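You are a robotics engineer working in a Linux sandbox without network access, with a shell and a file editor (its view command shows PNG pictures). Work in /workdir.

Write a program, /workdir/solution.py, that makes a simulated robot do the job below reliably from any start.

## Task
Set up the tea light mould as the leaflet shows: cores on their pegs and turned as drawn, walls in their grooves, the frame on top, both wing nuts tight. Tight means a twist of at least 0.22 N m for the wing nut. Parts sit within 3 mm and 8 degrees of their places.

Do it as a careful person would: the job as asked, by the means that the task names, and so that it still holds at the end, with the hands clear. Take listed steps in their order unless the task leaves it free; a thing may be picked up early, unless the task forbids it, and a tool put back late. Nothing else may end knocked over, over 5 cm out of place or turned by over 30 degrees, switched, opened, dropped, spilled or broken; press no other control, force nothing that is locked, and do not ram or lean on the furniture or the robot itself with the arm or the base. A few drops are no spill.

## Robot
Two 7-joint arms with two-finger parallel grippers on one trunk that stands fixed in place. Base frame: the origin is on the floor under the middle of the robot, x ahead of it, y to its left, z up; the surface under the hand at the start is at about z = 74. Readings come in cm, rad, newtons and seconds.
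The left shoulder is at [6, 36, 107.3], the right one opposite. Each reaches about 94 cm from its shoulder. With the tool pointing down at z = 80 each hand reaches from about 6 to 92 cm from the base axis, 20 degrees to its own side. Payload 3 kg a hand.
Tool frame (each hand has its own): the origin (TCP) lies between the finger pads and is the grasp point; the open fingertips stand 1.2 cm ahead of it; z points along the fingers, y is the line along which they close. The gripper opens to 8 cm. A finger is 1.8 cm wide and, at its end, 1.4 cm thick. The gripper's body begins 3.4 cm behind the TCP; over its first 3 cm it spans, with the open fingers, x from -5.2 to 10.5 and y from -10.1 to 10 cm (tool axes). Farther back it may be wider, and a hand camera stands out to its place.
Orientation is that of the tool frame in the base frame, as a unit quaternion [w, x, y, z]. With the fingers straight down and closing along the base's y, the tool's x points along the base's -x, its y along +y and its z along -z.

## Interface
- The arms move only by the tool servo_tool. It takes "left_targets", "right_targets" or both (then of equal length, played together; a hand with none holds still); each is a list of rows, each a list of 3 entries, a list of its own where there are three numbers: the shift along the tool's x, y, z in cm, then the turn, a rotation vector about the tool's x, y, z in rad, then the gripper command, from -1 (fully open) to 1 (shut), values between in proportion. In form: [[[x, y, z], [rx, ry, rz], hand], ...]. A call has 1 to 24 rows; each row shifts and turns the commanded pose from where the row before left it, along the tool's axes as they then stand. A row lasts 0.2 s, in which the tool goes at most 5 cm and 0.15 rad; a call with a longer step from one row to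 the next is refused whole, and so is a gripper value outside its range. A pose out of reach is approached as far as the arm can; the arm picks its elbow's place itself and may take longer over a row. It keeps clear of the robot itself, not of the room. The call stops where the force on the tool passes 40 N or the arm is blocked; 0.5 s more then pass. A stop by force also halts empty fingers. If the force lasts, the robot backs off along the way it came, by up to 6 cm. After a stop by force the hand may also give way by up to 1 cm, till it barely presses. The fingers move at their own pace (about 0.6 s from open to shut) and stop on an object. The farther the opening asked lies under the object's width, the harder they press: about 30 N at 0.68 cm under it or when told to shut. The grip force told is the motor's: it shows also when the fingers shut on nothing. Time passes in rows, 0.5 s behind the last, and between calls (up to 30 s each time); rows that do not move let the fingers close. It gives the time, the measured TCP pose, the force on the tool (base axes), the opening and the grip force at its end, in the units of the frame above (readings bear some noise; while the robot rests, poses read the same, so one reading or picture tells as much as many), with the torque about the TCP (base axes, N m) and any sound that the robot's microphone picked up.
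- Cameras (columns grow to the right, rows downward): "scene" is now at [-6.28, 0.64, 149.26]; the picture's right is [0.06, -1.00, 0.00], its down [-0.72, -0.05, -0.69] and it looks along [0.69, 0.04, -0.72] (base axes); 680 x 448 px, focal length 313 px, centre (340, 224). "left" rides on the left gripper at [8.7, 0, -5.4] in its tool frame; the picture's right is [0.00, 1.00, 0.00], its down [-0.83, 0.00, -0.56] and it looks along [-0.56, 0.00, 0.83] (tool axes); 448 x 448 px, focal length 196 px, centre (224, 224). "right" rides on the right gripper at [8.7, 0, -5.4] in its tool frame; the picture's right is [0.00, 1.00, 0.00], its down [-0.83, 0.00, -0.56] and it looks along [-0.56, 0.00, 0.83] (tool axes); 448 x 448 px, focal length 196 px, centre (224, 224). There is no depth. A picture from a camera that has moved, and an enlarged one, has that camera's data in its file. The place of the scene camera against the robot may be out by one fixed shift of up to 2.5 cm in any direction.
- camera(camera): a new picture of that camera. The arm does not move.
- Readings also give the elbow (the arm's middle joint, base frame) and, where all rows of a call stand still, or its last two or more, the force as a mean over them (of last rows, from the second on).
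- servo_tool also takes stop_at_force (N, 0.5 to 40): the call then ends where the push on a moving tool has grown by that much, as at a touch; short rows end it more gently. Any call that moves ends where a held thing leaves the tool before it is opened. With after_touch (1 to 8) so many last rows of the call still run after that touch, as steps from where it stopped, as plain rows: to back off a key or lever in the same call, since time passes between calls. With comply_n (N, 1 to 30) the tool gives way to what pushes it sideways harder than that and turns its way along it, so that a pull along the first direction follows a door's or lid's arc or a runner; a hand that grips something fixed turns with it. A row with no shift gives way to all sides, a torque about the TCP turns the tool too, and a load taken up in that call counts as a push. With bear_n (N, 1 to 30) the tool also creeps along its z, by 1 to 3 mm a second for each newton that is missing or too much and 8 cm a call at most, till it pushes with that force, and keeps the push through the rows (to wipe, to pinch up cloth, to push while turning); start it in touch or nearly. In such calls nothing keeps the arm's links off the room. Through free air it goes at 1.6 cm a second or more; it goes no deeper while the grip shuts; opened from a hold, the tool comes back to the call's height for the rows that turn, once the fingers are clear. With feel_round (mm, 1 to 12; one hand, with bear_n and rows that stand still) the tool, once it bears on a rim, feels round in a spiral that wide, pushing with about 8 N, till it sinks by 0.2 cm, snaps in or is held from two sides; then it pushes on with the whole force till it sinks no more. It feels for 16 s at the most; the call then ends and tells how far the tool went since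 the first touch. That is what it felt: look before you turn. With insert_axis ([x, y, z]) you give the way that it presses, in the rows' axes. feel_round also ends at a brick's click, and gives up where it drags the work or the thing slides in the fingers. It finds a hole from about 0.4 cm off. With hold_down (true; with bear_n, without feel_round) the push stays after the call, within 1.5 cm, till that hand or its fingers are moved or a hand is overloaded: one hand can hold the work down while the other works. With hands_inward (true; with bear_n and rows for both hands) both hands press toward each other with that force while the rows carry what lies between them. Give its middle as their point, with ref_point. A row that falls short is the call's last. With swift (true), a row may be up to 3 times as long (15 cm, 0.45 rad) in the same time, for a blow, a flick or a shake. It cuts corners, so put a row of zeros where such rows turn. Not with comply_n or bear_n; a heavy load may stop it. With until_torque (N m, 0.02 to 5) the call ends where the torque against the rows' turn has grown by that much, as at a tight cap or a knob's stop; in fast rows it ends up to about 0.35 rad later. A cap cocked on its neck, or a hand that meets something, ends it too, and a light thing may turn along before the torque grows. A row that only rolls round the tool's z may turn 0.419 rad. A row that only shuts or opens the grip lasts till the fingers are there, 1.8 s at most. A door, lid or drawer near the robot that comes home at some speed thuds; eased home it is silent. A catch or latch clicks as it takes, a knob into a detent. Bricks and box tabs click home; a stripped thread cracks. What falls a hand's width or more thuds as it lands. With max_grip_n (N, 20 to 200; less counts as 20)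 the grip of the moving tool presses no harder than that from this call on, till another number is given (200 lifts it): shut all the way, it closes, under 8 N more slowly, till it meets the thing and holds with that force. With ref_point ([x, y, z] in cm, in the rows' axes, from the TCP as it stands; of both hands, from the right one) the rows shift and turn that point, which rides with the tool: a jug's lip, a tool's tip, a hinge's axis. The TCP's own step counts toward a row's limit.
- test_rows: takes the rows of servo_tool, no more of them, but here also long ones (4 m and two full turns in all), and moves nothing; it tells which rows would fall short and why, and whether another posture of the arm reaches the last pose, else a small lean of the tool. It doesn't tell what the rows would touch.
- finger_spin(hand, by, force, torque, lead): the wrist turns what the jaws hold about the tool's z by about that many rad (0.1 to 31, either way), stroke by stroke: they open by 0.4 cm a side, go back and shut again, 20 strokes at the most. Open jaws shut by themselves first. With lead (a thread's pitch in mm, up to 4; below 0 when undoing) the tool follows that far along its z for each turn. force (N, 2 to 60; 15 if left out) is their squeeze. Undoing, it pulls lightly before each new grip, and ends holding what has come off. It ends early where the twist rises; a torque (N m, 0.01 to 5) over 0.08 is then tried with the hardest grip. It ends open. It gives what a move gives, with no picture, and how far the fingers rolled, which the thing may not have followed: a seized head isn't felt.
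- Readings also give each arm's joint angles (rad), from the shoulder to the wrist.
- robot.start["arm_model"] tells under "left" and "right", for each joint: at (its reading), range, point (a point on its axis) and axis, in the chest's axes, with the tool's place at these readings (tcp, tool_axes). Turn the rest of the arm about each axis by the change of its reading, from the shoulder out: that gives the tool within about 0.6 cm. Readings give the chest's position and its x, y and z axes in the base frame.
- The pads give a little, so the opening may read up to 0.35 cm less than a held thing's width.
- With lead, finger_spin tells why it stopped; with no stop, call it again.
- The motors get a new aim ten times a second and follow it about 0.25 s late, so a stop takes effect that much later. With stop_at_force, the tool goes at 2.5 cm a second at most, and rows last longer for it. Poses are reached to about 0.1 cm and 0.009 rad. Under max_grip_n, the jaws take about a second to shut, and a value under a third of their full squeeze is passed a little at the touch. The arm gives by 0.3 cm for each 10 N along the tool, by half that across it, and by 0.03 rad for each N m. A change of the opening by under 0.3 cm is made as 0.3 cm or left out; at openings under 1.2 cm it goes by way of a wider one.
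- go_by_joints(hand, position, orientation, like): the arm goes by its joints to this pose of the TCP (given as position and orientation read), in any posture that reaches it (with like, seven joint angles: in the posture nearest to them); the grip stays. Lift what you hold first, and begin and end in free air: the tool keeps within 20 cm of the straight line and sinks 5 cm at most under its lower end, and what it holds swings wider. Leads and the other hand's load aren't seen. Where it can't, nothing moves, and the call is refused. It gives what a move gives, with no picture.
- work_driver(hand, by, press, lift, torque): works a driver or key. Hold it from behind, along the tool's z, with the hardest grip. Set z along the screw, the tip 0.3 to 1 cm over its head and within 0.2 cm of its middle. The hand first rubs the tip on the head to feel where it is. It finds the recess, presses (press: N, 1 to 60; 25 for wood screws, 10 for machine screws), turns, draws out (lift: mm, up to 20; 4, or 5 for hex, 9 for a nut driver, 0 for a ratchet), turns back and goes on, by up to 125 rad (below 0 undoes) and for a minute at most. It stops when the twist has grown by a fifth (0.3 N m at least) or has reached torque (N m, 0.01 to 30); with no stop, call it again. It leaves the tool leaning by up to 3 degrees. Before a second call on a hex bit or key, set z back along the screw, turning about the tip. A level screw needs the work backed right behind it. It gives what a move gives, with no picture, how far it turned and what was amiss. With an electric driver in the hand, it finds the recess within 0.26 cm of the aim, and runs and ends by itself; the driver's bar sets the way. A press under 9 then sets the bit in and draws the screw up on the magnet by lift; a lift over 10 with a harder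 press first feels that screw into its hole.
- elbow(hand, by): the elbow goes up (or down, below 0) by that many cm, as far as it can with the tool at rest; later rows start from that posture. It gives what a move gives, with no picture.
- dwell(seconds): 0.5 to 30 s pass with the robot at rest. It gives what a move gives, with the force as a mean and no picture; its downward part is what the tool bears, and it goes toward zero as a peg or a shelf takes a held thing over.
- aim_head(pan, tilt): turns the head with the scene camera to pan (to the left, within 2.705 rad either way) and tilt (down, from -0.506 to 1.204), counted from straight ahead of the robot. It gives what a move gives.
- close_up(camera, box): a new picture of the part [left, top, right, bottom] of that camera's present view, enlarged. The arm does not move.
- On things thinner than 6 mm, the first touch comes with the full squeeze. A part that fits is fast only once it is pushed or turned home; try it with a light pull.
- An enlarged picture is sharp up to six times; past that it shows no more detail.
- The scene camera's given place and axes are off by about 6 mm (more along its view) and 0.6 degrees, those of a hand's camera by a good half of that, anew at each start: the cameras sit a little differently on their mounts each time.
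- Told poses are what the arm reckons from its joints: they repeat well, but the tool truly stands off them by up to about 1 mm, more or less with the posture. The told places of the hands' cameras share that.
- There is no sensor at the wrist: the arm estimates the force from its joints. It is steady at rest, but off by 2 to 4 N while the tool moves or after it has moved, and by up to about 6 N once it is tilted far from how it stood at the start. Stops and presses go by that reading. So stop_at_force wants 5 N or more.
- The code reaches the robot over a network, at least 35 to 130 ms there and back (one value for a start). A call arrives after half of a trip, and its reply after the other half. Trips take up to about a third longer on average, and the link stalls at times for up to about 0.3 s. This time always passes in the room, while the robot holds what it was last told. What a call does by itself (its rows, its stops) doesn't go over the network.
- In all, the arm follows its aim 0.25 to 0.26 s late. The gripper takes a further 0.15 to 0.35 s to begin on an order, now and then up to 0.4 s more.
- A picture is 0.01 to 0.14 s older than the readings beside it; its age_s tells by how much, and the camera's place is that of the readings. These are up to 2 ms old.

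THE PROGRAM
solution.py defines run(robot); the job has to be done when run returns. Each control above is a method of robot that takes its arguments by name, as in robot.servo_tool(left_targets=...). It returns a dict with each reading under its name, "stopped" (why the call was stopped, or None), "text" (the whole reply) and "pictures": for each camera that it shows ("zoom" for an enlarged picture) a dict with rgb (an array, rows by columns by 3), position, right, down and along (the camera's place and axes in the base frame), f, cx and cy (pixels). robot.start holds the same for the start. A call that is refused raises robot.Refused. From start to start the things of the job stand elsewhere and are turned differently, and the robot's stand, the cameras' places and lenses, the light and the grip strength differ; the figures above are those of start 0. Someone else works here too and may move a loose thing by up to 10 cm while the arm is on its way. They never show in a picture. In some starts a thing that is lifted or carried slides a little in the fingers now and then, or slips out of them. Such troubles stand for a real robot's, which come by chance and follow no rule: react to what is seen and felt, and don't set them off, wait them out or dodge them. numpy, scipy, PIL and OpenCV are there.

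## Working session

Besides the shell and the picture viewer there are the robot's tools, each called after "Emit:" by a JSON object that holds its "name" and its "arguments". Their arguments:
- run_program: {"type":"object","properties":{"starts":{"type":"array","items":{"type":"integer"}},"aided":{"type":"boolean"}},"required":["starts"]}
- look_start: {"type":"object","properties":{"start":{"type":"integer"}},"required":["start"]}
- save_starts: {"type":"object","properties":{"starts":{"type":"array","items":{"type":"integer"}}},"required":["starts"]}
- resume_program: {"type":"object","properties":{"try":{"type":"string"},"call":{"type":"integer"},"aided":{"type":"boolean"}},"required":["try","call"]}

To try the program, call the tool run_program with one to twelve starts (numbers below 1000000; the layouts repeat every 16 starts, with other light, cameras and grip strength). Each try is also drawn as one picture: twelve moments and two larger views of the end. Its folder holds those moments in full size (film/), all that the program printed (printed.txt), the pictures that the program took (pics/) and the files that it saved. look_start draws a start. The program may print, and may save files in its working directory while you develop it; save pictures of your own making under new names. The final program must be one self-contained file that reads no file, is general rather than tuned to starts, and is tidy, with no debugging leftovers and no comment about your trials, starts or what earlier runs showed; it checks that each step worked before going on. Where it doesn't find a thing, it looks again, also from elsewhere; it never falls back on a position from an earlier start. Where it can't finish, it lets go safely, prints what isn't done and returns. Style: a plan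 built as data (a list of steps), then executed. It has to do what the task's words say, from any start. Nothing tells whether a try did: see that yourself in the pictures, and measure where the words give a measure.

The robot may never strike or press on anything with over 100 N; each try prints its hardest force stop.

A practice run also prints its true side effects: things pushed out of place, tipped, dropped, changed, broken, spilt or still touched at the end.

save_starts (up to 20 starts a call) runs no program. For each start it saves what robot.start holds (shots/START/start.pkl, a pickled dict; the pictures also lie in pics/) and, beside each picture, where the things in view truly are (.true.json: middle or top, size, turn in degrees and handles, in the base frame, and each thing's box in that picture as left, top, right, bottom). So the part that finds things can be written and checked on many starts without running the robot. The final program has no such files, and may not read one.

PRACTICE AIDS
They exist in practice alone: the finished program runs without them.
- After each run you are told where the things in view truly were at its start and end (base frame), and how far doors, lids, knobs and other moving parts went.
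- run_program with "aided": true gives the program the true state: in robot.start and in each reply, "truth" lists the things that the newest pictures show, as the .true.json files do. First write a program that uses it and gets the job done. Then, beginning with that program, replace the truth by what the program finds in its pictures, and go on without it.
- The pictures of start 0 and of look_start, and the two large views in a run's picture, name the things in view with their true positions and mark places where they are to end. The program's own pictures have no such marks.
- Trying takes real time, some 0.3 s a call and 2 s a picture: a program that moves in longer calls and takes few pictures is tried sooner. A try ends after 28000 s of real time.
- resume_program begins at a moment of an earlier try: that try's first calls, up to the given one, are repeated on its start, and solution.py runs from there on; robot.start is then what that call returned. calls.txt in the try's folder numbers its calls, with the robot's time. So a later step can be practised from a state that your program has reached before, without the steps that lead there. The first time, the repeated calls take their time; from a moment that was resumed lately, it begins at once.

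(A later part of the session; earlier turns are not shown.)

```bash
cd /workdir && wc -l src/*.py && cat src/f_planner.py
```

```text
   218 src/a_geometry.py
   255 src/b_parts.py
   408 src/c_vision.py
   221 src/d_world.py
   250 src/e_arm.py
   415 src/f_planner.py
   601 src/g_job.py
   141 src/y_plan.py
  2509 total
# ---------------------------------------------------------------- planning

SAFE_HEIGHT = BOARD_TOP + 5.4
PICK_SLACK, RELEASE_SLACK = 1.0, 0.6
REGRASP_COST = 5.0
PUSH, PUSH_LEAD = 3.5, 0.8


def tilt(tools):
    return np.arccos(np.clip(-tools[..., 2, 2], -1, 1))


def way_out(tool):
    """The direction nearest to up in which open jaws slide off what lies between them."""
    return unit(Z - tool[:3, 1] * tool[2, 1])


def headed(heading, pitch=0.0):
    """The tool pointing down, turned about the vertical, and pitched so that its camera rises."""
    return turn(np.multiply.outer(heading, Z)) @ turn(np.multiply.outer(pitch, Y)) @ DOWN


def crossing(arm, A, B, back):
    """Poses from A to B that bow back towards the robot, turning as an even move of the joints would."""
    a, b = arm.track(between(arm.aim, A, 6, 1))[-1], arm.solve(B[None], margin=0)[0][0]

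    def turns(count):
        return arm.forward(np.linspace(a, b, count))[0][:, :3, :3]

    angle = np.linalg.norm(turn_vector(turns(9)[1:] @ np.swapaxes(turns(9)[:-1], 1, 2)), axis=1).sum()
    count = int(2 + max((np.linalg.norm((B - A)[:3, 3]) + 2 * abs(back)) / 4.2, angle / 0.09))
    s = np.linspace(0, 1, count)[:, None]
    way = pose(A[:3, 3] + s * (B - A)[:3, 3] - back * np.sin(np.pi * s) ** 0.5 * X, turns(count))
    return [*way[1:-1], B]


def least_cost(offers):
    return min(costs.min() for _, _, costs in offers.values())


class Move:
    """An arm takes a thing by a grasp and puts it at a pose, which may be its seat."""

    def __init__(self, cost=np.inf, arm=None, grasp=None, width=None, to=None, home=False):
        self.cost, self.arm, self.grasp, self.width, self.to, self.home = cost, arm, grasp, width, to, home

    def __lt__(self, other):
        return self.cost < other.cost

    def __bool__(self):
        return self.arm is not None


class Planner:
    """Chooses grasps, places, viewpoints and ways that keep the arms clear of what is known."""

    def __init__(self, world, arms):
        self.world, self.arms = world, arms

    def other(self, arm):
        return self.arms[arm is self.arms[0]]

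    def parking(self, arm):
        return pose((46, max(40 * arm.sign, self.world.wall_y + 17), 112), DOWN)

    def obstacles(self, arm, but=(), parked=True):
        """Points on the known things and on the other arm, parked or as it stands."""
        other = self.other(arm)
        rest = self.parking(other)
        skin = other.skin(rest, other.solve(rest[None])[0][0]) if parked else other.skin()
        held = [arm.load.thing] if arm.load else []
        return np.vstack([self.world.points(held + list(but)), skin])

    def room(self, solid, poses, points, most):
        hull = solid.skin if solid is FINGER else solid.corners
        room = np.minimum(self.world.headroom(apply(poses, hull)).min(-1), most)
        room[room > 0] = np.minimum(room[room > 0], solid.room(poses[room > 0], points, most))
        return room

    def link_room(self, arm, q, points):
        balls = arm.links(q)
        gaps = np.minimum(cKDTree(points).query(balls, distance_upper_bound=15)[0], self.world.headroom(balls))
        return (gaps - LINKS[:, 2]).min(-1)

    def ease(self, arm, tools, gaps, points, most_tilt=1.0):
        """A cost for the hand at each pose, infinite where it cannot stand."""
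        cost = 2.5 * tilt(tools) + 4 * np.abs(tools[:, 2, 1])
        cost += 0.08 * np.maximum(0, -arm.sign * tools[:, 1, 3])
        gaps = np.minimum(np.broadcast_to(gaps, len(tools)), FULL_GAP)
        k = np.flatnonzero((tilt(tools) < most_tilt) & (np.abs(tools[:, 2, 1]) < 0.72))
        for solid, poses, least, ample in [(FINGER, T, 0.08, 0.5) for T in finger_poses(tools, gaps)] + [
                (PALM, tools, 0.25, 1.5)]:
            room = self.room(solid, poses[k], points, ample)
            cost[k] += 2.5 * ((ample - room) / (ample - least)) ** 2
            k = k[room > least]
        result = np.full(len(tools), np.inf)
        if len(k):
            q, reached = arm.solve(tools[k])
            room = self.link_room(arm, q, points)
            reached &= arm.solve(shifted(tools[k], 5 * Z))[1]
            cost[k] += arm.strain(q) + 0.5 * np.maximum(0, 4 - room)
            result[k] = np.where(reached & (room > 0.5), cost[k], np.inf)
        return result

    # ------------------------------------------------------------ ways

    def clearance(self, arm, tools, points):
        """How far the hand and its load stay from the points, and how low they reach."""
        gaps = [arm.gap] if arm.load else [arm.gap, arm.opening]
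        bodies = [(PALM, tools)] + [(FINGER, T) for gap in gaps for T in finger_poses(tools, gap)]
        if arm.load:
            bodies.append((arm.load.thing.kind.solid, tools @ inverse(arm.load.grasp)))
        room = np.min([self.room(solid, poses, points, 2.0) for solid, poses in bodies], axis=0)
        return room, np.min([apply(poses, solid.corners)[..., 2].min(-1) for solid, poses in bodies], axis=0)

    def raised(self, arm, tool):
        """The pose straight above at which the hand and its load may travel."""
        tools = shifted(tool, np.outer(np.arange(0, 18, 0.5), Z))
        room, lowest = self.clearance(arm, tools, self.obstacles(arm, parked=False))
        return tools[np.argmax(np.minimum(room, 1.2) - 10 * (lowest < SAFE_HEIGHT))]

    def route(self, arm, goal):
        """Poses that lead clear of everything to the goal or, if that is too low, to above it; or None."""
        points = self.obstacles(arm, parked=False)
        ends = np.array([arm.aim, self.raised(arm, goal)])
        need = min(1.0, self.clearance(arm, ends, points)[0].min() - 0.1)
        link_need = min(0.0, self.link_room(arm, arm.joints[None], points)[0] - 0.3)
        heights = ends[:, 2, 3]
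        tops = [0] + [heights.max() + rise for rise in (0, 2, 4.5, 8, 14, 22)]
        for top, back in sorted(itertools.product(tops, (0, 7, -7, 15, -15)),
                                key=lambda c: max(c[0], tops[1]) + 0.5 * abs(c[1])):
            A, B = shifted(ends, np.outer(np.maximum(top - heights, 0), Z))
            path = [ends[0], *between(ends[0], A, 4, 1), *crossing(arm, A, B, back), *between(B, ends[1], 4, 1)]
            halves = [nudged(P, difference(Q, P) / 2) for P, Q in zip(path, path[1:])]
            room, lowest = self.clearance(arm, np.array(path + halves), points)
            if room.min() > need and lowest.min() > min(SAFE_HEIGHT, lowest[0]) - 0.5:
                q = arm.track(path)
                free = arm.slack(q).min() > min(0.03, arm.slack(q[0]).min() - 0.01)
                free &= np.abs(np.diff(q, axis=0)).max() < 0.6
                if free and self.link_room(arm, q, points).min() > link_need and arm.can_follow(path):
                    return [T for T, before in zip(path[1:], path) if not np.allclose(T, before)]
        return None

    def detour(self, arm, attempt):
        """A way to a pose from which the arm moves more freely: nearer its shoulder, higher, or parked."""
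        if attempt % 2:
            return self.route(arm, shifted(arm.aim, 8 * Z) if attempt == 1 else self.parking(arm)) or []
        inward = unit((arm.points[0] - arm.aim[:3, 3]) * (1, 1, 0))
        reach = np.linalg.norm((arm.points[0] - arm.aim[:3, 3])[:2])
        tools = shifted(arm.aim, np.outer(np.linspace(0, np.clip(reach - 55, -8, 8), 6), inward))
        room = self.clearance(arm, tools, self.obstacles(arm, parked=False))[0]
        return [tools[-1]] if room.min() > min(1.0, room[0] - 0.1) else []

    def viewpoints(self, arm, thing, count, least=15.0):
        """The cost of, and the tool poses for, views of a thing from directions well apart."""
        near = max(least, 1.45 * thing.kind.solid.radius)
        heading, pitch, distance = np.array(list(itertools.product(
            np.arange(16) * np.pi / 8, (0.35, 0, -0.3), (near, 1.25 * near, 1.7 * near)))).T
        R = headed(heading, pitch)
        eyes = thing.middle - distance[:, None] * (R @ CAMERA[:3, 2])
        tools = pose(eyes - R @ CAMERA[:3, 3], R)
        points = self.obstacles(arm)
        cost = self.ease(arm, tools, FULL_GAP, points) - 2 * tilt(tools) + 4 * (distance / near - 1)
        room, lowest = self.clearance(arm, tools, points)
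        cost[(room < 1.5) | (lowest < SAFE_HEIGHT)] = np.inf
        skin = thing.skin[::9]
        for k in np.flatnonzero(np.isfinite(cost)):
            cost[k] += 10 * np.mean(~in_sight(eyes[k], skin, self.world.bodies([thing] + self.world.placed)))
        sights, roll = unit(eyes - thing.middle), arm.solve(tools)[0][:, 6]
        cost += CHANCE.uniform(0, 0.5, len(cost))
        total, chosen, last = 0, [], arm.joints[6]
        for _ in range(count):
            price = cost + 0.5 * np.abs(roll - last)
            k = price.argmin()
            if np.isfinite(price[k]):
                chosen.append(tools[k])
            total, last = total + price[k], roll[k]
            cost = cost + 25 * np.maximum(0, 0.8 - np.arccos(np.clip(sights @ sights[k], -1, 1))) ** 2 / 0.8
        return total, chosen

    def showings(self, arm):
        """Pairs of tool poses in which the other hand's camera sees the underside of the load."""
        viewer, pairs = self.other(arm), []
        lean = turn(-arm.sign * 1.0 * X) @ turn(np.outer(np.arange(12) * np.pi / 6, Z))
        R = turn(arm.sign * np.outer((0.6, 0.75, 0.9), X)) @ headed(arm.sign * np.pi / 2)
        for x, y, z in itertools.product((44, 51, 58), (0, 10), (87, 90, 94, 100)):
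            spot = np.array([x, arm.sign * y, z])
            shows = pose(spot, lean) @ arm.load.grasp
            points = self.obstacles(arm)
            cost = self.ease(arm, shows, arm.gap, points, 1.6) - 3 * shows[:, 2, 0]
            room, lowest = self.clearance(arm, shows, points)
            cost[(room < 1.9) | (lowest < SAFE_HEIGHT)] = np.inf
            show = shows[cost.argmin()]
            looks = pose(spot - R @ (20 * CAMERA[:3, 2] + CAMERA[:3, 3]), R)
            points = np.vstack([self.world.points(), arm.skin(show, arm.solve(show[None])[0][0])])
            price = self.ease(viewer, looks, FULL_GAP, points, 1.6) - 4 * tilt(looks)
            room, lowest = self.clearance(viewer, looks, points)
            price[(room < 1.9) | (lowest < SAFE_HEIGHT)] = np.inf
            pairs.append((cost.min() + price.min() + 0.3 * z, show, looks[price.argmin()]))
        return [pair[1:] for pair in sorted(pairs, key=lambda p: p[0])[:3] if np.isfinite(pair[0])]

    # ------------------------------------------------------------ grasps and places

    def offers(self, thing, doubt=0.0, gone=(), come=()):
        """For each arm (grasps, widths, costs) to take the thing, with some others gone or come."""
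        kind, offers = thing.kind, {}
        holds = list(zip(kind.grasps, kind.widths, kind.costs))
        if kind is NUT and thing.pose[2, 2] < 0.7:
            holds += tip_pinches(thing.pose)
        grasps, widths, costs = (np.array(v) for v in zip(*holds))
        for arm in self.arms:
            points = np.vstack([self.obstacles(arm, [thing, *gone])] + [t.skin for t in come])
            cost = costs + self.ease(arm, thing.pose @ grasps, widths + PICK_SLACK, points)
            offers[arm] = grasps, widths, cost + doubt * CHANCE.random(len(cost))
        return offers

    def releases(self, arm, thing, poses, grasps, gaps, most_tilt=1.0):
        """The ease of each grasp (columns) at each pose of the thing (rows)."""
        tools = (poses[:, None] @ grasps).reshape(-1, 4, 4)
        cost = self.ease(arm, tools, np.tile(gaps, len(poses)), self.obstacles(arm, [thing]), most_tilt)
        return cost.reshape(len(poses), len(grasps))

    def seatings(self, arm, thing, step, grasps, widths):
        """For each grasp the least cost of letting the thing go in its seat, and its pose then."""
        seat = self.world.seat(step)
        poses = np.array([shifted(seat @ T, short * Z) for T in step.turns for short in step.shortfalls])
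        cost = self.releases(arm, thing, poses, grasps, widths + RELEASE_SLACK, step.most_tilt)
        tools = poses[:, None] @ grasps
        cost += 3 * tilt(tools) + 3 * np.tile(step.shortfalls, len(step.turns))[:, None]
        cost += 12 * (widths > step.best_width)
        cost[np.linalg.norm((tools - seat)[..., :2, 3], axis=-1) > step.most_offset] = np.inf
        return cost.min(0), poses[cost.argmin(0)]

    def free_spots(self, thing, count):
        """Places on the board with room about them, not far out of the thing's way."""
        world, size = self.world, thing.kind.solid.radius
        spots = apply(world.board.pose, lattice(39, 15, 0, step=3))
        room = cKDTree(world.points([thing])[:, :2]).query(spots[:, :2])[0]
        detour = sum(np.linalg.norm(spots - t.middle, axis=1) for t in (thing, world.base))
        score = np.minimum(room, size + 9) + 3 * np.minimum(world.inset(spots), 6) - 0.08 * detour
        chosen = []
        for _ in range(count):
            chosen.append(spots[score.argmax()])
            score[np.linalg.norm(spots - chosen[-1], axis=1) < 10] = -np.inf
        return chosen

    def above_floor(self, at, grasps, gaps):
        """How freely each grasp stays off the board with the thing at the pose: 0 to 1, or less."""
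        tools = at @ grasps
        fingers = [apply(T, FINGER.corners)[..., 2].min(-1) for T in finger_poses(tools, gaps)]
        palm = apply(tools, PALM.corners)[..., 2].min(-1)
        room = np.minimum((np.min(fingers, axis=0) - BOARD_TOP - 0.08) / 0.4, (palm - BOARD_TOP - 0.25) / 1.2)
        return np.where(tilt(tools) < 1, np.minimum(room, 1), -1)

    def cheapest(self, thing, poses, offers, slack):
        """For each pose of the thing, all with the same side up, the cheapest offer that suits it."""
        moves = [Move() for _ in poses]
        for arm, (grasps, widths, costs) in offers.items():
            tools, room = poses[0] @ grasps, self.above_floor(poses[0], grasps, widths + slack)
            order = np.argsort(costs + 2.5 * tilt(tools) + 2.5 * (1 - room) ** 2)
            order = order[(room[order] > 0) & np.isfinite(costs[order])]
            k = order[np.unique(tools[order, :3, 0].round(1), axis=0, return_index=True)[1]]
            k = order[np.isin(order, k)][:14]
            if len(k):
                cost = self.releases(arm, thing, poses, grasps[k], widths[k] + slack) + costs[k]
                moves = [min(move, Move(row[j], arm, grasps[k[j]], widths[k[j]], at))
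                         for move, row, j, at in zip(moves, cost, cost.argmin(1), poses)]
        return moves

    def rightings(self, thing, poses, offers, slack):
        """Like cheapest, for a nut: let go near upright it drops onto its foot, else it comes nearer."""
        moves = [Move() for _ in poses]
        pitches = headed(0.0, np.arange(-0.7, 1.12, 0.05))
        for arm, (grasps, widths, costs) in offers.items():
            ways = []
            for k in np.argsort(costs)[:min(80, np.isfinite(costs).sum())]:
                leaning = NUT.lying(pitches @ grasps[k, :3, :3].T, 0, 0, 0)
                tools = leaning @ grasps[k]
                fingers = apply(finger_poses(tools, widths[k] + slack)[0], FINGER.corners)[..., 2].min(-1)
                drop = np.maximum(0, 0.4 - np.minimum(apply(tools, PALM.corners)[..., 2].min(-1), fingers + 0.25))
                lean = np.arccos(np.clip(leaning[:, 2, 2], -1, 1))
                price = np.where((lean < 0.6) & (drop < 0.15), 10 * lean ** 2, 10 + 6 * lean) + 8 * drop
                for j in np.argsort(price + 2 * tilt(tools))[:3:2]:
                    ways.append((price[j] + costs[k], k, shifted(leaning[j], drop[j] * Z)))
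            for price, k, leaning in sorted(ways, key=lambda way: way[0])[:12]:
                cost = price + self.releases(arm, thing, poses @ leaning, grasps[[k]], widths[[k]] + slack, 1.15)
                moves = [min(move, Move(c, arm, grasps[k], widths[k], at @ leaning))
                         for move, c, at in zip(moves, cost[:, 0], poses)]
        return moves

    def stops(self, thing, spots, finishes):
        """For each side that may be up: poses on the spots, and what it costs to go on from there."""
        kind, world, stops = thing.kind, self.world, []
        for rest in kind.set_downs:
            turns = turn(np.outer(np.arange(12) * np.pi / 6, Z)) @ rest
            poses = np.vstack([kind.lying(turns, *spot[:2], BOARD_TOP) for spot in spots])
            inside = world.inset(apply(poses, kind.solid.corners)).min(-1) > 0.5
            poses = poses[inside & (kind.solid.room(poses, world.points([thing])) > 1.5)]
            if len(poses):
                cost = np.array([move.cost for move in self.cheapest(thing, poses, finishes, PICK_SLACK)])
                if np.isfinite(cost).any():
                    k = np.isfinite(cost)
                    stops.append((poses[k], cost[k] + REGRASP_COST + 2 * kind.upset(rest)))
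        return stops

    def leading_to(self, thing, stops):
        """For each arm and grasp, the cost of finishing by way of one of the stops."""
        kind, finishes = thing.kind, {}
        for arm in self.arms:
            total = np.full(len(kind.grasps), np.inf)
            for poses, onward in stops:
                k = np.flatnonzero(self.above_floor(poses[0], kind.grasps, kind.widths + RELEASE_SLACK) > 0)
                some = CHANCE.permutation(len(poses))[:16]
                cost = self.releases(arm, thing, poses[some], kind.grasps[k], kind.widths[k] + RELEASE_SLACK)
                total[k] = np.minimum(total[k], (cost + onward[some, None]).min(0))
            finishes[arm] = kind.grasps, kind.widths, total + kind.costs
        return finishes

    def put_away(self, thing, offers):
        """The cheapest move that lowers the thing on a free spot with the tool upright, however it then lies."""
        kind, best = thing.kind, Move()
        for arm, (grasps, widths, costs) in offers.items():
            k = costs.argmin()
            turns = headed(np.arange(12) * np.pi / 6) @ grasps[k, :3, :3].T
            poses = np.vstack([kind.lying(turns, *spot[:2], BOARD_TOP) for spot in self.free_spots(thing, 8)])
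            poses = shifted(poses, max(0, BOARD_TOP + 1.4 - (poses[0] @ grasps[k])[2, 3]) * Z)
            cost = costs[k] + self.releases(arm, thing, poses, grasps[[k]], widths[[k]] + RELEASE_SLACK)[:, 0]
            cost += 5 * (3 - kind.solid.room(poses, self.world.points([thing])))
            best = min(best, Move(cost.min(), arm, grasps[k], widths[k], poses[cost.argmin()]))
        return best

    def takeover(self, arm, thing, grasp, width):
        """The best grasp by which the other hand can take a wall from this one and stand it up.

        The move's pose is where the two hands meet, each leaning away from the other.
        """
        taker, kind, best = self.other(arm), thing.kind, Move()
        turns = np.vstack([turn(np.outer(np.arange(8) * np.pi / 4, Z)) @ turn(roll * X)
                           for roll in np.radians((45, 135, 225, 315))])
        poses = np.vstack([pose((x, 0, 93), turns) @ pose(-kind.pivot) for x in (46, 54)])
        cost = self.releases(arm, thing, poses, grasp[None], [width + PICK_SLACK])[:, 0]
        upright = np.abs(kind.grasps[:, 2, 2]) > 0.99
        grasps, widths, costs = kind.grasps[upright], kind.widths[upright], kind.costs[upright]
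        for k in np.argsort(cost)[:min(8, np.isfinite(cost).sum())]:
            tool = poses[k] @ grasp
            points = np.vstack([self.world.points([thing]), arm.skin(tool, arm.solve(tool[None])[0][0])])
            price = cost[k] + costs + self.ease(taker, poses[k] @ grasps, widths + 2 * PICK_SLACK, points)
            j = price.argmin()
            best = min(best, Move(price[j], taker, grasps[j], widths[j], poses[k]))
        return best

    def for_takeover(self, thing, offers):
        """The offer that suits best for passing a wall on to the other hand."""
        best = Move()
        for arm, (grasps, widths, costs) in offers.items() if thing.kind is WALL else ():
            for k in np.argsort(costs)[:min(16, np.isfinite(costs).sum())]:
                cost = costs[k] + self.takeover(arm, thing, grasps[k], widths[k]).cost
                best = min(best, Move(cost, arm, grasps[k], widths[k]))
        return best

    def push(self, thing, doubt):
        """The push with shut fingers, from behind or on its top, that best frees a thing no grasp can take.

        The move's grasp is the tool's pose on the thing before, and its pose is the thing's after.
        """
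        world, kind, best = self.world, thing.kind, Move()
        skin, middle = thing.skin, thing.middle
        tips = np.arange(skin[:, 2].min() + 0.15, skin[:, 2].max() - 0.25, 0.15)[:12]
        crown = skin[np.argmax(skin[:, 2] - 0.3 * np.linalg.norm((skin - middle)[:, :2], axis=1))]
        for heading in np.arange(12) * np.pi / 6:
            way = turn(heading * Z) @ X
            after = Thing(kind, shifted(thing.pose, PUSH * way))
            meets = [np.diff(kind.solid.room(np.array([thing.pose, after.pose]), world.points(but), 0.5))[0] < -0.1
                     for but in (world.loose, [thing])]
            if (meets[0] or world.sunk(thing, after.pose) > world.sunk(thing, thing.pose) + 0.1
                    or world.near_table_edge(after.middle)):
                continue
            gain = min(least_cost(self.offers(after, gone=[thing])), 40) - min(world.on_mould(after), 9)
            gain += 15 * meets[1] + doubt * CHANCE.random() + np.r_[3 * (tips - skin[:, 2].min()), 10]
            rear = ((skin[np.abs((skin - middle) @ np.cross(Z, way)) < 1.6] - middle) @ way).min()
            for arm, quarter, pitch in itertools.product(self.arms, range(4), (0, 0.45, -0.45)):
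                R = headed(heading + quarter * np.pi / 2, pitch)
                behind = (middle + way * (rear - np.abs(FINGER.pieces[0] @ (way @ R)).max())) * (1, 1, 0)
                spots = np.vstack([behind + np.outer(tips, Z), crown + PUSH_LEAD * way - 0.4 * Z])
                tools = pose(spots - (FINGER.pieces[0] @ R[2]).min() * Z, R)
                cost = gain + np.max([self.ease(arm, shifted(tools, far * way), 0, self.obstacles(arm, [thing]))
                                      for far in (-PUSH_LEAD, PUSH / 2, PUSH)], axis=0)
                best = min(best, Move(cost.min(), arm, inverse(thing.pose) @ tools[cost.argmin()], 0, after.pose))
        return best

    def next_move(self, thing, step, offers, aside=False):
        """The move into the seat or else to a place from which the seat is best reached."""
        kind, best = thing.kind, Move()
        for arm, (grasps, widths, costs) in offers.items():
            k = np.flatnonzero(np.isfinite(costs))
            if len(k) and not aside:
                cost, poses = self.seatings(arm, thing, step, grasps[k], widths[k])
                j = np.argmin(cost + costs[k])
                best = min(best, Move(cost[j] + costs[k[j]], arm, grasps[k[j]], widths[k[j]], poses[j], True))
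        if best.cost < REGRASP_COST + 4 or least_cost(offers) == np.inf:
            return best
        finishes = {arm: (kind.grasps, kind.widths,
                          kind.costs + self.seatings(arm, thing, step, kind.grasps, kind.widths)[0])
                    for arm in self.arms}
        reaching = self.rightings if kind is NUT else self.cheapest
        for spot_count in (5, 8, 8):
            stops = self.stops(thing, self.free_spots(thing, spot_count), finishes)
            for poses, onward in stops:
                for move, cost in zip(reaching(thing, poses, offers, RELEASE_SLACK), onward):
                    move.cost += cost
                    best = min(best, move)
            if np.isfinite(best.cost):
                break
            finishes = self.leading_to(thing, stops)
        return best
```

```bash
cd /workdir && cat src/a_geometry.py src/b_parts.py
```

```text
import contextlib
import itertools

import cv2
import numpy as np
from scipy.spatial import ConvexHull, cKDTree
from scipy.spatial.transform import Rotation

# ---------------------------------------------------------------- poses (cm, rad)

X, Y, Z = np.eye(3)
CHANCE = np.random.default_rng(1)


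def unit(v):
    v = np.asarray(v, float)
    return v / np.maximum(np.linalg.norm(v, axis=-1, keepdims=True), 1e-12)


def turn(vector):
    return Rotation.from_rotvec(vector).as_matrix()


def turn_vector(R):
    return Rotation.from_matrix(R).as_rotvec()


def pose(p=(0, 0, 0), R=np.eye(3)):
    """A 4 x 4 pose, or a stack of them."""
    T = np.zeros(np.broadcast_shapes(np.shape(p)[:-1], np.shape(R)[:-2]) + (4, 4))
    T[..., :3, :3], T[..., :3, 3], T[..., 3, 3] = R, p, 1
    return T


def inverse(T):
    R = np.swapaxes(T[..., :3, :3], -1, -2)
    return pose(-(R @ T[..., :3, 3:])[..., 0], R)


def apply(T, points):
    moved = np.atleast_2d(points) @ np.swapaxes(T[..., :3, :3], -1, -2) + T[..., None, :3, 3]
    return moved if np.ndim(points) > 1 else moved[..., 0, :]


def shifted(T, by):
    return pose(T[..., :3, 3] + by, T[..., :3, :3])


def backed(T, by):
    """T drawn back along its own z."""
    return shifted(T, -by * T[..., :3, 2])


def nudged(T, step):
    """T shifted by step[:3] and turned about its own origin by step[3:], in the outer axes."""
    return pose(T[:3, 3] + step[:3], turn(step[3:]) @ T[:3, :3])


def difference(A, B):
    """The step that nudges B into A."""
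    return np.r_[A[:3, 3] - B[:3, 3], turn_vector(A[:3, :3] @ B[:3, :3].T)]


def apart(A, B):
    """Distance and angle between two poses."""
    step = difference(A, B)
    return np.linalg.norm(step[:3]), np.linalg.norm(step[3:])


def between(A, B, step, angle):
    """Poses on the straight way from A to B, without A, at most a step and an angle apart."""
    way = difference(B, A)
    count = int(max(1, np.ceil(np.linalg.norm(way[:3]) / step), np.ceil(np.linalg.norm(way[3:]) / angle)))
    return [nudged(A, way * k / count) for k in range(1, count + 1)]


def swing(a, b):
    """The least turn that takes direction a into direction b."""
    return Rotation.align_vectors([b], [a])[0].as_matrix()


def distinct(rotations, symmetries, angle):
    """Indices of those rotations that differ by the angle from all before, up to the symmetries."""
    keep, left = [], np.ones(len(rotations), bool)
    for i, R in enumerate(rotations):
        if left[i]:
            keep.append(i)
            trace = np.einsum("nij,sij->ns", rotations, R @ symmetries).max(1)
            left &= trace < 1 + 2 * np.cos(angle)
    return keep


# ---------------------------------------------------------------- solids


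def box(x0, x1, y0, y1, z0, z1):
    return np.array(list(itertools.product((x0, x1), (y0, y1), (z0, z1))), float)


def prism(outline, *heights):
    return np.array([(x, y, z) for x, y in outline for z in heights], float)


def circle(radius, count=16, x=0.0, y=0.0):
    a = np.arange(count) * 2 * np.pi / count
    return np.c_[x + radius * np.cos(a), y + radius * np.sin(a)]


def rounded(x0, x1, y0, y1, r):
    centres = itertools.product((x0 + r, x1 - r), (y0 + r, y1 - r))
    return np.vstack([circle(r, 12, x, y) for x, y in centres])


def mirrored(pieces, *axes):
    for axis in axes:
        pieces = pieces + [p * (1 - 2 * axis) for p in pieces]
    return pieces


def spaced(a, b, step):
    count = max(1, int(round(np.linalg.norm(b - a) / step)))
    return a + np.outer((np.arange(count) + 0.5) / count, b - a)


def thinned(points, cell):
    """One point out of each cell of a grid, the first that lies in it."""
    return points[np.unique(np.floor(points / cell), axis=0, return_index=True)[1]]


class Solid:
    """A union of convex pieces, with points along the edges that a camera can see.

    marks are closed outlines drawn on a face, given as (corners, the face's normal).
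    """

    def __init__(self, pieces, marks=(), bevel=0.0, step=0.25):
        hulls = [ConvexHull(piece) for piece in pieces]
        self.pieces = [h.points[h.vertices] for h in hulls]
        self.planes = [np.unique(h.equations.round(6), axis=0) for h in hulls]
        self.corners = np.vstack(self.pieces)
        self.low, self.high = self.corners.min(0), self.corners.max(0)
        self.middle = (self.low + self.high) / 2
        self.radius = np.linalg.norm(self.corners - self.middle, axis=1).max()
        rows = []
        for h in hulls:
            for i, neighbours in enumerate(h.neighbors):
                for j in neighbours[neighbours > i]:
                    n1, n2 = h.equations[i, :3], h.equations[j, :3]
                    if n1 @ n2 < 0.9999:
                        a, b = h.points[np.intersect1d(h.simplices[i], h.simplices[j])]
                        cut = bevel * (max(abs(n1[2]), abs(n2[2])) > 0.99)
                        rows += [np.r_[p, unit(b - a), n1, n2, cut] for p in spaced(a, b, step)]
        rows = np.array(rows)
        out = np.ones(len(rows), bool)
        for n in (rows[:, 6:9], rows[:, 9:12]):
            out &= self.distance(rows[:, :3] + 0.02 * n) > 0.005
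        rows = list(rows[out])
        for corners, n in marks:
            for a, b in zip(corners, np.roll(corners, 1, axis=0)):
                rows += [np.r_[p, unit(b - a), n, n, -1] for p in spaced(a, b, step)]
        rows = np.array(rows)
        self.p, self.t, self.n1, self.n2 = np.split(rows[:, :12], 4, axis=1)
        self.bevel = np.maximum(rows[:, 12], 0)
        self.marked = rows[:, 12] < 0
        self.sharp = (np.sum(self.n1 * self.n2, axis=1) < 0.5) | self.marked
        faces = [spaced(p, c, 4 * step) for h in hulls for a, b, c in h.points[h.simplices]
                 for p in spaced(a, b, 4 * step)]
        skin = np.vstack([thinned(np.vstack([self.corners, self.p]), 1.5 * step),
                          thinned(np.vstack(faces), 4 * step)])
        self.skin = skin[self.distance(skin) > -0.01]

    def distance(self, points):
        """A lower bound of the distance from the solid, below zero inside."""
        return np.min([(points @ q[:, :3].T + q[:, 3]).max(-1) for q in self.planes], axis=0)

    def room(self, poses, points, most=3.0):
        """How far the solid stays from the points at each of the poses, up to a limit."""
        room = np.full(len(poses), most)
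        if len(poses):
            middles = apply(poses, self.middle)
            low, high = middles.min(0) - self.radius - most, middles.max(0) + self.radius + most
            points = points[np.all((points > low) & (points < high), axis=1)].astype(np.float32)
        for first in range(0, len(poses), 100):
            local = apply(inverse(poses[first:first + 100]).astype(np.float32), points)
            near = np.ones(local.shape[:2], bool)
            for k in range(3):
                near &= (local[..., k] > self.low[k] - most) & (local[..., k] < self.high[k] + most)
            np.minimum.at(room, first + np.nonzero(near)[0], self.distance(local[near]))
        return room

    def hides(self, eye, points, grow=0.0):
        """Which of the points lie behind the solid, seen from the eye."""
        hidden = np.zeros(len(points), bool)
        for q in self.planes:
            start = q[:, :3] @ eye + q[:, 3] - grow
            rate = (points - eye) @ q[:, :3].T
            cut = -start / np.where(np.abs(rate) < 1e-9, 1e-9, rate)
            enter = np.where(rate <= -1e-9, cut, 0).max(1)
            leave = np.where(rate > -1e-9, cut, 1).min(1)
            hidden |= np.maximum(enter, 0) < np.minimum(leave, 1)
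        return hidden

    def edges(self, eye):
        """The edges in sight: points, outward normals, and which are outline and which marks."""
        sight = unit(eye - self.p)
        a, b = np.sum(self.n1 * sight, axis=1), np.sum(self.n2 * sight, axis=1)
        outline = (a > 0) != (b > 0)
        keep = outline | (self.sharp & (np.minimum(a, b) > 0.1))
        keep &= np.abs(np.sum(self.t * sight, axis=1)) < 0.97
        keep[keep] = ~self.hides(eye, self.p[keep], -0.01)
        p, t, n1, n2, cut = (v[keep] for v in (self.p, self.t, self.n1, self.n2, self.bevel))
        outline = outline[keep]
        m = unit(np.cross(t, sight[keep]))
        m *= np.where(np.sum(m * (n1 + n2), axis=1) < 0, -1, 1)[:, None]
        least = np.minimum(np.sum(m * n1, axis=1), np.sum(m * n2, axis=1))
        p = p - cut[:, None] * np.where(outline[:, None], m * least[:, None], (n1 + n2) / 2)
        return p, m, outline, self.marked[keep]

# ---------------------------------------------------------------- the hand (tool axes)

FINGER = Solid([
    box(-0.9, 0.9, 0, 1.42, -0.7, 1.2),
    np.vstack([box(-0.9, 0.9, 0, 1.42, -0.8, -0.7), box(-1.05, 1.05, 1.0, 2.5, -2.6, -2.5)]),
    box(-1.05, 1.05, 1.0, 2.5, -3.6, -2.5),
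], step=0.3)
PALM = Solid([
    box(-2, 2, -10.1, 10.1, -10.7, -3.45),
    box(-5.25, -2, -1.3, 1.3, -8.3, -4.55),
    np.array([(x, y, z) for x, z in ((10.7, -7), (9.2, -5.05), (7, -6.55), (8.95, -8.35))
              for y in (-1.3, 1.3)]),
    box(2, 9, -0.8, 0.8, -10, -7.3),
    prism(circle(4.6, 8), -16, -10),
    prism(circle(3, 8, 4.3, 4.3), -14.6, -10.5),
], step=0.8)
PAD_SIDE, PAD_BACK, PAD_TIP = 0.9, -0.7, 1.05
FULL_GAP = 8.0
DOWN = turn(np.pi * Y)
CAMERA = pose((8.7, 0, -5.4), turn(-0.594 * Y) @ np.c_[Y, -X, Z])
CAMERA_FOCUS, CAMERA_SIZE = 196.0, 448


def finger_poses(tool, gap):
    half = np.multiply.outer(np.asarray(gap) / 2, Y)
    return [tool @ pose(half), tool @ pose(-half, turn(np.pi * Z))]


# ---------------------------------------------------------------- the parts

TABLE_TOP, BOARD_TOP = 74.0, 74.8
BASE_TOP, FRAME_TOP, STUD_TOP, STUD_X = 1.6, 6.6, 8.0, 11.95
PITCH = 0.1


def grasps(axis, centre, width, patch, depths, slides=(0,), cost=0.0):
    """(tool pose, width, cost) for each way to close along the axis on two opposite patches.

    patch holds their half sizes, along the part's z and across it.
    """
    axis, centre = np.asarray(axis, float), np.asarray(centre, float)
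    up = Z if abs(axis[2]) < 0.5 else Y
    across = np.cross(axis, up)
    spots = np.array([centre + a * patch[0] * up + b * patch[1] * across
                      for a in np.linspace(-1, 1, 21) for b in np.linspace(-1, 1, 21)])
    found = []
    for angle in np.radians(np.arange(0, 360, 15)):
        back = np.cos(angle) * up + np.sin(angle) * across
        rim = min(patch[0] / (abs(np.cos(angle)) + 1e-6), patch[1] / (abs(np.sin(angle)) + 1e-6))
        R = np.c_[np.cross(back, axis), axis, -back]
        for depth, slide in itertools.product(depths, sorted({*slides, *np.negative(slides)})):
            tool = pose(centre + (rim - depth) * back + slide * R[:, 0], R)
            x, _, z = apply(inverse(tool), spots).T
            hold = np.minimum(PAD_SIDE - np.abs(x), np.minimum(PAD_TIP - z, z - PAD_BACK)).max()
            if hold > 0.3:
                price = cost + 3 * (0.9 - hold) + 0.4 * (max(depths) - depth) + 0.3 * abs(slide)
                found += [(tool, width, price), (tool @ pose(R=turn(np.pi * Z)), width, price)]
    return found


class Kind:
    """A sort of thing: its shape and colour, how it may lie and how it may be held.

    alike are the turns about its pivot that leave its outline as it is, and fits those of them
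    that also leave it fit for its place. plain is its shape without what is sunk or slender.
    """

    def __init__(self, name, colour, solid, holds=(), alike=(), fits=(), pivot=None, plain=None,
                 movable=True, shiny=False):
        self.name, self.colour, self.solid, self.shiny = name, colour, solid, shiny
        self.plain = solid if plain is None else Solid([plain])
        self.pivot = solid.middle if pivot is None else np.asarray(pivot, float)
        self.alike, self.fits = self.group(alike), self.group(fits)
        self.variants = self.alike[distinct(self.alike[:, :3, :3], self.fits[:, :3, :3], 0.1)]
        self.rests = self.stable_rests() if movable else [np.eye(3)]
        if holds:
            tools, widths, costs = (np.array(v) for v in zip(*holds))
            outlook = solid.distance(apply(tools, CAMERA[:3, 3]))
            costs = costs + 2 * np.maximum(0, 4 - outlook)
            free = (PALM.room(tools, solid.skin, 0.5) > 0.3) & (outlook > 2)
            for T in finger_poses(tools, widths + 0.5):
                free &= FINGER.room(T, solid.skin, 0.5) > 0
            self.grasps, self.widths, self.costs = tools[free], widths[free], costs[free]
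            turns = np.vstack([R @ self.alike[:, :3, :3] for R in self.rests])
            turns = turns[np.unique(turns[:, 2].round(2), axis=0, return_index=True)[1]]
            self.set_downs = sorted(turns, key=self.upset)

    def upset(self, R):
        """The angle by which a turn leaves it off upright."""
        return np.arccos(np.clip((R @ self.fits[:, :3, :3])[:, 2, 2].max(), -1, 1))

    def group(self, generators):
        members = np.eye(3)[None]
        for vector in generators:
            count = round(2 * np.pi / np.linalg.norm(vector))
            members = np.concatenate([turn(k * vector) @ members for k in range(count)])
        return pose(self.pivot, members) @ pose(-self.pivot)

    def stable_rests(self):
        """The turns with which it stays lying on a level top, upright first."""
        solid = self.solid
        inner = np.random.default_rng(0).uniform(solid.low, solid.high, (20000, 3))
        weight = inner[solid.distance(inner) < 0].mean(0)
        faces = np.unique(ConvexHull(solid.corners).equations.round(4), axis=0)
        depth = -(faces[:, :3] @ weight + faces[:, 3])
        ups = []
        for i in np.argsort(faces[:, 2]):
            leans = unit(faces[i, :3] + 0.08 * np.pad(circle(1, 8), ((0, 0), (0, 1)))
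                         @ swing(Z, faces[i, :3]).T)
            under = np.argmax(leans @ faces[:, :3].T / depth, axis=1)
            new = all((self.alike[:, :3, :3] @ up @ -faces[i, :3]).max() < 0.99 for up in ups)
            if new and np.all(faces[under, :3] @ faces[i, :3] > 0.999):
                ups.append(-unit(faces[i, :3]))
        return [swing(up, Z) for up in ups]

    def lying(self, rotations, x, y, floor):
        """Poses with these turns, the pivot over x, y and the lowest point on the floor."""
        poses = pose(R=rotations) @ pose(-self.pivot)
        lift = floor - apply(poses, self.solid.corners)[..., 2].min(-1)
        return shifted(poses, np.stack(np.broadcast_arrays(x, y, lift), -1))


def base_kind():
    plate = rounded(-13.5, 13.5, -5.38, 5.38, 0.55)
    end = np.vstack([plate[plate[:, 0] > 0], [(10.58, 5.38), (10.58, -5.38)]])
    stud = np.vstack([prism(circle(0.3, 16, STUD_X), 1.4, STUD_TOP - 0.18),
                      prism(circle(0.21, 16, STUD_X), STUD_TOP)])
    peg = np.vstack([box(-0.4, 0.4, -0.4, 0.4, 1.4, 2.4), box(-0.35, 0.35, -0.35, 0.35, 1.5, 2.6)])
    pieces = [prism(plate, 0, 1.1), box(-12.5, 12.5, -2.44, 2.44, 0.9, BASE_TOP)]
    pieces += mirrored([box(-12.5, 12.5, 3.765, 5.38, 0.1, BASE_TOP)], Y)
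    pieces += mirrored([prism(end, 0.1, BASE_TOP), stud], X) + [peg + x * X for x in (-6, 0, 6)]
    stripe = prism([(-4.5, -4.3), (4.5, -4.3), (4.5, -5.1), (-4.5, -5.1)], BASE_TOP)
    solid = Solid(pieces, [(stripe, Z)], bevel=0.05)
    return Kind("mould base", "grey", solid, alike=[np.pi * Z], plain=prism(plate, 0, BASE_TOP),
                movable=False)


def core_kind(name, colour, pieces, bites, alike, fits):
    """bites are (direction in degrees, cost) of the lines along which the jaws may close."""
    socket = prism([(-0.44, -0.44), (0.44, -0.44), (0.44, 0.44), (-0.44, 0.44)], 0)
    solid = Solid([prism(p, 0, 2.7) for p in pieces], [(socket, -Z)], bevel=0.03, step=0.15)
    holds = []
    for degrees, cost in bites:
        R = turn(np.radians(degrees) * Z)
        along, across, _ = (solid.corners @ R).T
        ends = [across[along > along.max() - 0.03], across[along < along.min() + 0.03]]
        middle = (max(e.min() for e in ends) + min(e.max() for e in ends)) / 2
        centre = R @ [(along.max() + along.min()) / 2, middle, 1.35]
        patch = (1.35, max(0.05, min(np.ptp(e) for e in ends) / 2))
        holds += grasps(R[:, 0], centre, np.ptp(along), patch, (-0.45, 0, 0.6, 1.1), (0, 0.4), cost)
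    return Kind(name, colour, solid, holds, alike + [np.pi * Y], fits, pivot=(0, 0, 1.35))


def star_kind():
    ray = np.array([(0.07, 1.726), (0.595, 0.82), (0.3, -0.3)])
    ray = np.vstack(mirrored([ray], X[:2]))
    pieces = [ray @ turn(0.4 * np.pi * k * Z)[:2, :2] for k in range(5)]
    bites = [(90 + 72 * k, 0) for k in range(5)] + [(72 * k, 2.5) for k in range(5)]
    return core_kind("star core", "yellow", pieces, bites, [0.4 * np.pi * Z], [])


def heart_kind():
    lobe = np.array([(0.03, -1.58), (0.69, -1.08), (1.18, -0.56), (1.5, -0.06), (1.62, 0.29),
                     (1.66, 0.5), (1.62, 0.96), (1.56, 1.11), (1.3, 1.43), (0.93, 1.58),
                     (0.71, 1.58), (0.52, 1.52), (0.19, 1.3), (-0.01, 1.06), (-0.03, -1.58)])
    bites = [(0, 0), (90, 0.5), (45, 2.5), (135, 2.5)]
    return core_kind("heart core", "pink", mirrored([lobe], X[:2]), bites, [], [])


def hexagon_kind():
    bites = [(30 + 60 * k, 0) for k in range(3)] + [(60 * k, 2.5) for k in range(3)]
    return core_kind("hexagon core", "green", [circle(1.69, 6)], bites, [np.pi / 3 * Z], [np.pi * Z])


def wall_kind():
    cuts = [-10.5] + [x + side for x in (-9, -3, 3, 9) for side in (-0.55, 0.55)] + [10.5]
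    pieces = [box(-10.5, 10.5, -0.6, 0.2, 0, 4.5)]
    pieces += [box(a, b, -0.6, 0.6, 0, 4.5) for a, b in zip(cuts[::2], cuts[1::2])]
    holds = grasps(Y, (0, 0, 2.25), 1.2, (2.25, 2), (-0.3, 0.05, 0.8), (0, 1.2))
    holds += grasps(Z, (0, 0, 2.25), 4.5, (0.6, 2), (-0.2, 0.3), cost=1)
    for x in (-6, 6):
        holds += grasps(Y, (x, 0, 2.25), 1.2, (2.25, 2), (-0.3, 0.05, 0.8), cost=3)
        holds += grasps(Z, (x, 0, 2.25), 4.5, (0.6, 2), (-0.2, 0.3), (0, 1.2), cost=3)
    return Kind("grooved wall", "grey", Solid(pieces, bevel=0.05), holds, [np.pi * Z, np.pi * Y],
                [np.pi * Y], plain=np.vstack(pieces))


def cross_kind():
    solid = Solid([box(-0.5, 0.5, -2.85, 2.85, 0, 4)], bevel=0.06, step=0.15)
    holds = grasps(X, (0, 0, 2), 1.0, (2, 2.85), (-0.45, -0.15, 0.6), (0, 0.8, 1.4))
    for z in (0.7, 2, 3.3):
        holds += grasps(Y, (0, 0, z), 5.7, (0.7, 0.5), (-0.6, -0.3, 0.1, 0.6), (0, 0.5), cost=1.5)
    for y in (-2, 0, 2):
        holds += grasps(Z, (0, y, 2), 4.0, (0.8, 0.5), (-0.6, -0.3, 0.1), (0, 0.5), cost=2)
    flips = [np.pi * Z, np.pi * X]
    return Kind("cross wall", "blue", solid, holds, flips, flips)


def frame_kind():
    end = rounded(0, 10.5, -3.68, 3.68, 0.3)
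    end = np.vstack([end[end[:, 0] > 1], [(8.52, 3.68), (8.52, -3.68)]])
    pieces = mirrored([box(-10, 10, 2.51, 3.68, 0, 1)], Y)
    pieces += mirrored([prism(end, 0, 1), prism(rounded(8.7, 13.2, -1.65, 1.65, 0.3), 0, 1)], X)
    holes = [(prism(circle(0.43, 12, x), z), n) for x in (-STUD_X, STUD_X) for z, n in ((0, -Z), (1, Z))]
    holds = []
    for x, side in itertools.product((0, -3, 3, -6, 6), (0, -1, 1)):
        width, cost = (1.2, 1.0) if side else (7.4, 0.0)
        holds += grasps(Y, (x, 3.1 * side, 0.5), width, (0.5, 1), (-0.3,), cost=cost + 0.4 * abs(x))
    flips = [np.pi * Z, np.pi * X]
    return Kind("clamp frame", "grey", Solid(pieces, holes, bevel=0.05), holds, flips, flips)


def nut_kind():
    wing = [(0.7, 0.22), (1.2, 0.4), (1.89, 1.29), (1.83, 1.88), (1.4, 2.05), (0.92, 1.78), (0.58, 1)]
    wing = np.array([(x, y, z) for x, z in wing for y in (-0.18, 0.18)])
    hub = prism(circle(0.755, 24), 0, 1) @ turn(np.pi / 24 * Z)
    bore = [(prism(circle(0.34, 16), z), n) for z, n in ((0, -Z), (1, Z))]
    solid = Solid([hub] + mirrored([wing], X), bore, bevel=0.04, step=0.1)
    holds = grasps(X, (0, 0, 1.55), 3.72, (0.25, 0.18), (-0.45, -0.2, 0.1), (0, 0.4))
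    holds += grasps(Z, (0, 0, 0.88), 1.76, (0.45, 0.3), (-0.3, -0.1, 0.1), cost=6)
    for x in (-1.5, 1.5):
        holds += grasps(Y, (x, 0, 1.5), 0.36, (0.4, 0.3), (-0.5, -0.2), (0, 0.4), cost=7)
    kind = Kind("wing nut", "grey", solid, holds, [np.pi * Z], [np.pi * Z], shiny=True)
    kind.set_downs = kind.set_downs[:1]
    return kind


def tip_pinches(at):
    """Grasps on the wing tips of a lying nut, with the fingers just off its floor.

    The first finger to touch may roll the nut, so the pads also cover a tip that has sunk.
    """
    tips = apply(at, np.array([(-1.89, 0, 1.33), (1.89, 0, 1.33)]))
    floor, axis = apply(at, NUT.solid.corners)[:, 2].min(), unit(at[:3, 0] * (1, 1, 0))
    tips = np.vstack([tips, np.minimum(tips, (np.inf, np.inf, floor + 0.4))])
    found = []
    for side, pitch in itertools.product((axis, -axis), np.arange(-0.8, 0.85, 0.1)):
        R = turn(pitch * side) @ np.c_[np.cross(Z, side), side, -Z]
        height = floor + 0.1 - (FINGER.pieces[0] @ R[2]).min()
        spots = np.r_[tips.mean(0)[:2], height] + np.outer(np.linspace(-1, 1, 41), np.cross(Z, side))
        x, _, z = np.moveaxis((tips - spots[:, None]) @ R, -1, 0)
        aside = PAD_SIDE - np.abs(x).max(-1)
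        hold = np.minimum(aside - 0.1, FINGER.high[2] - z.max(-1)) + 0.1 * aside
        if hold.max() > 0.05 and abs(at[2, 0]) < 0.35:
            found.append((inverse(at) @ pose(spots[hold.argmax()], R), 3.68, 5 * (0.45 - hold.max())))
    return found


BASE, WALL, CROSS, FRAME, NUT = base_kind(), wall_kind(), cross_kind(), frame_kind(), nut_kind()
STAR, HEART, HEXAGON = star_kind(), heart_kind(), hexagon_kind()
BOARD = Kind("work board", "purple", Solid([box(-41, 41, -17, 17, 0, 0.8)], step=1.0),
             alike=[np.pi * Z], fits=[np.pi * Z], movable=False)
LEAFLET = Kind("leaflet", "grey", Solid([np.vstack([box(-21, 21, -9.65, 9.65, 0, 0.01),
                                                    box(-21, 21, -0.1, 0.1, 26.4, 26.5)])], step=0.6),
               alike=[np.pi * Z], fits=[np.pi * Z], movable=False)
```

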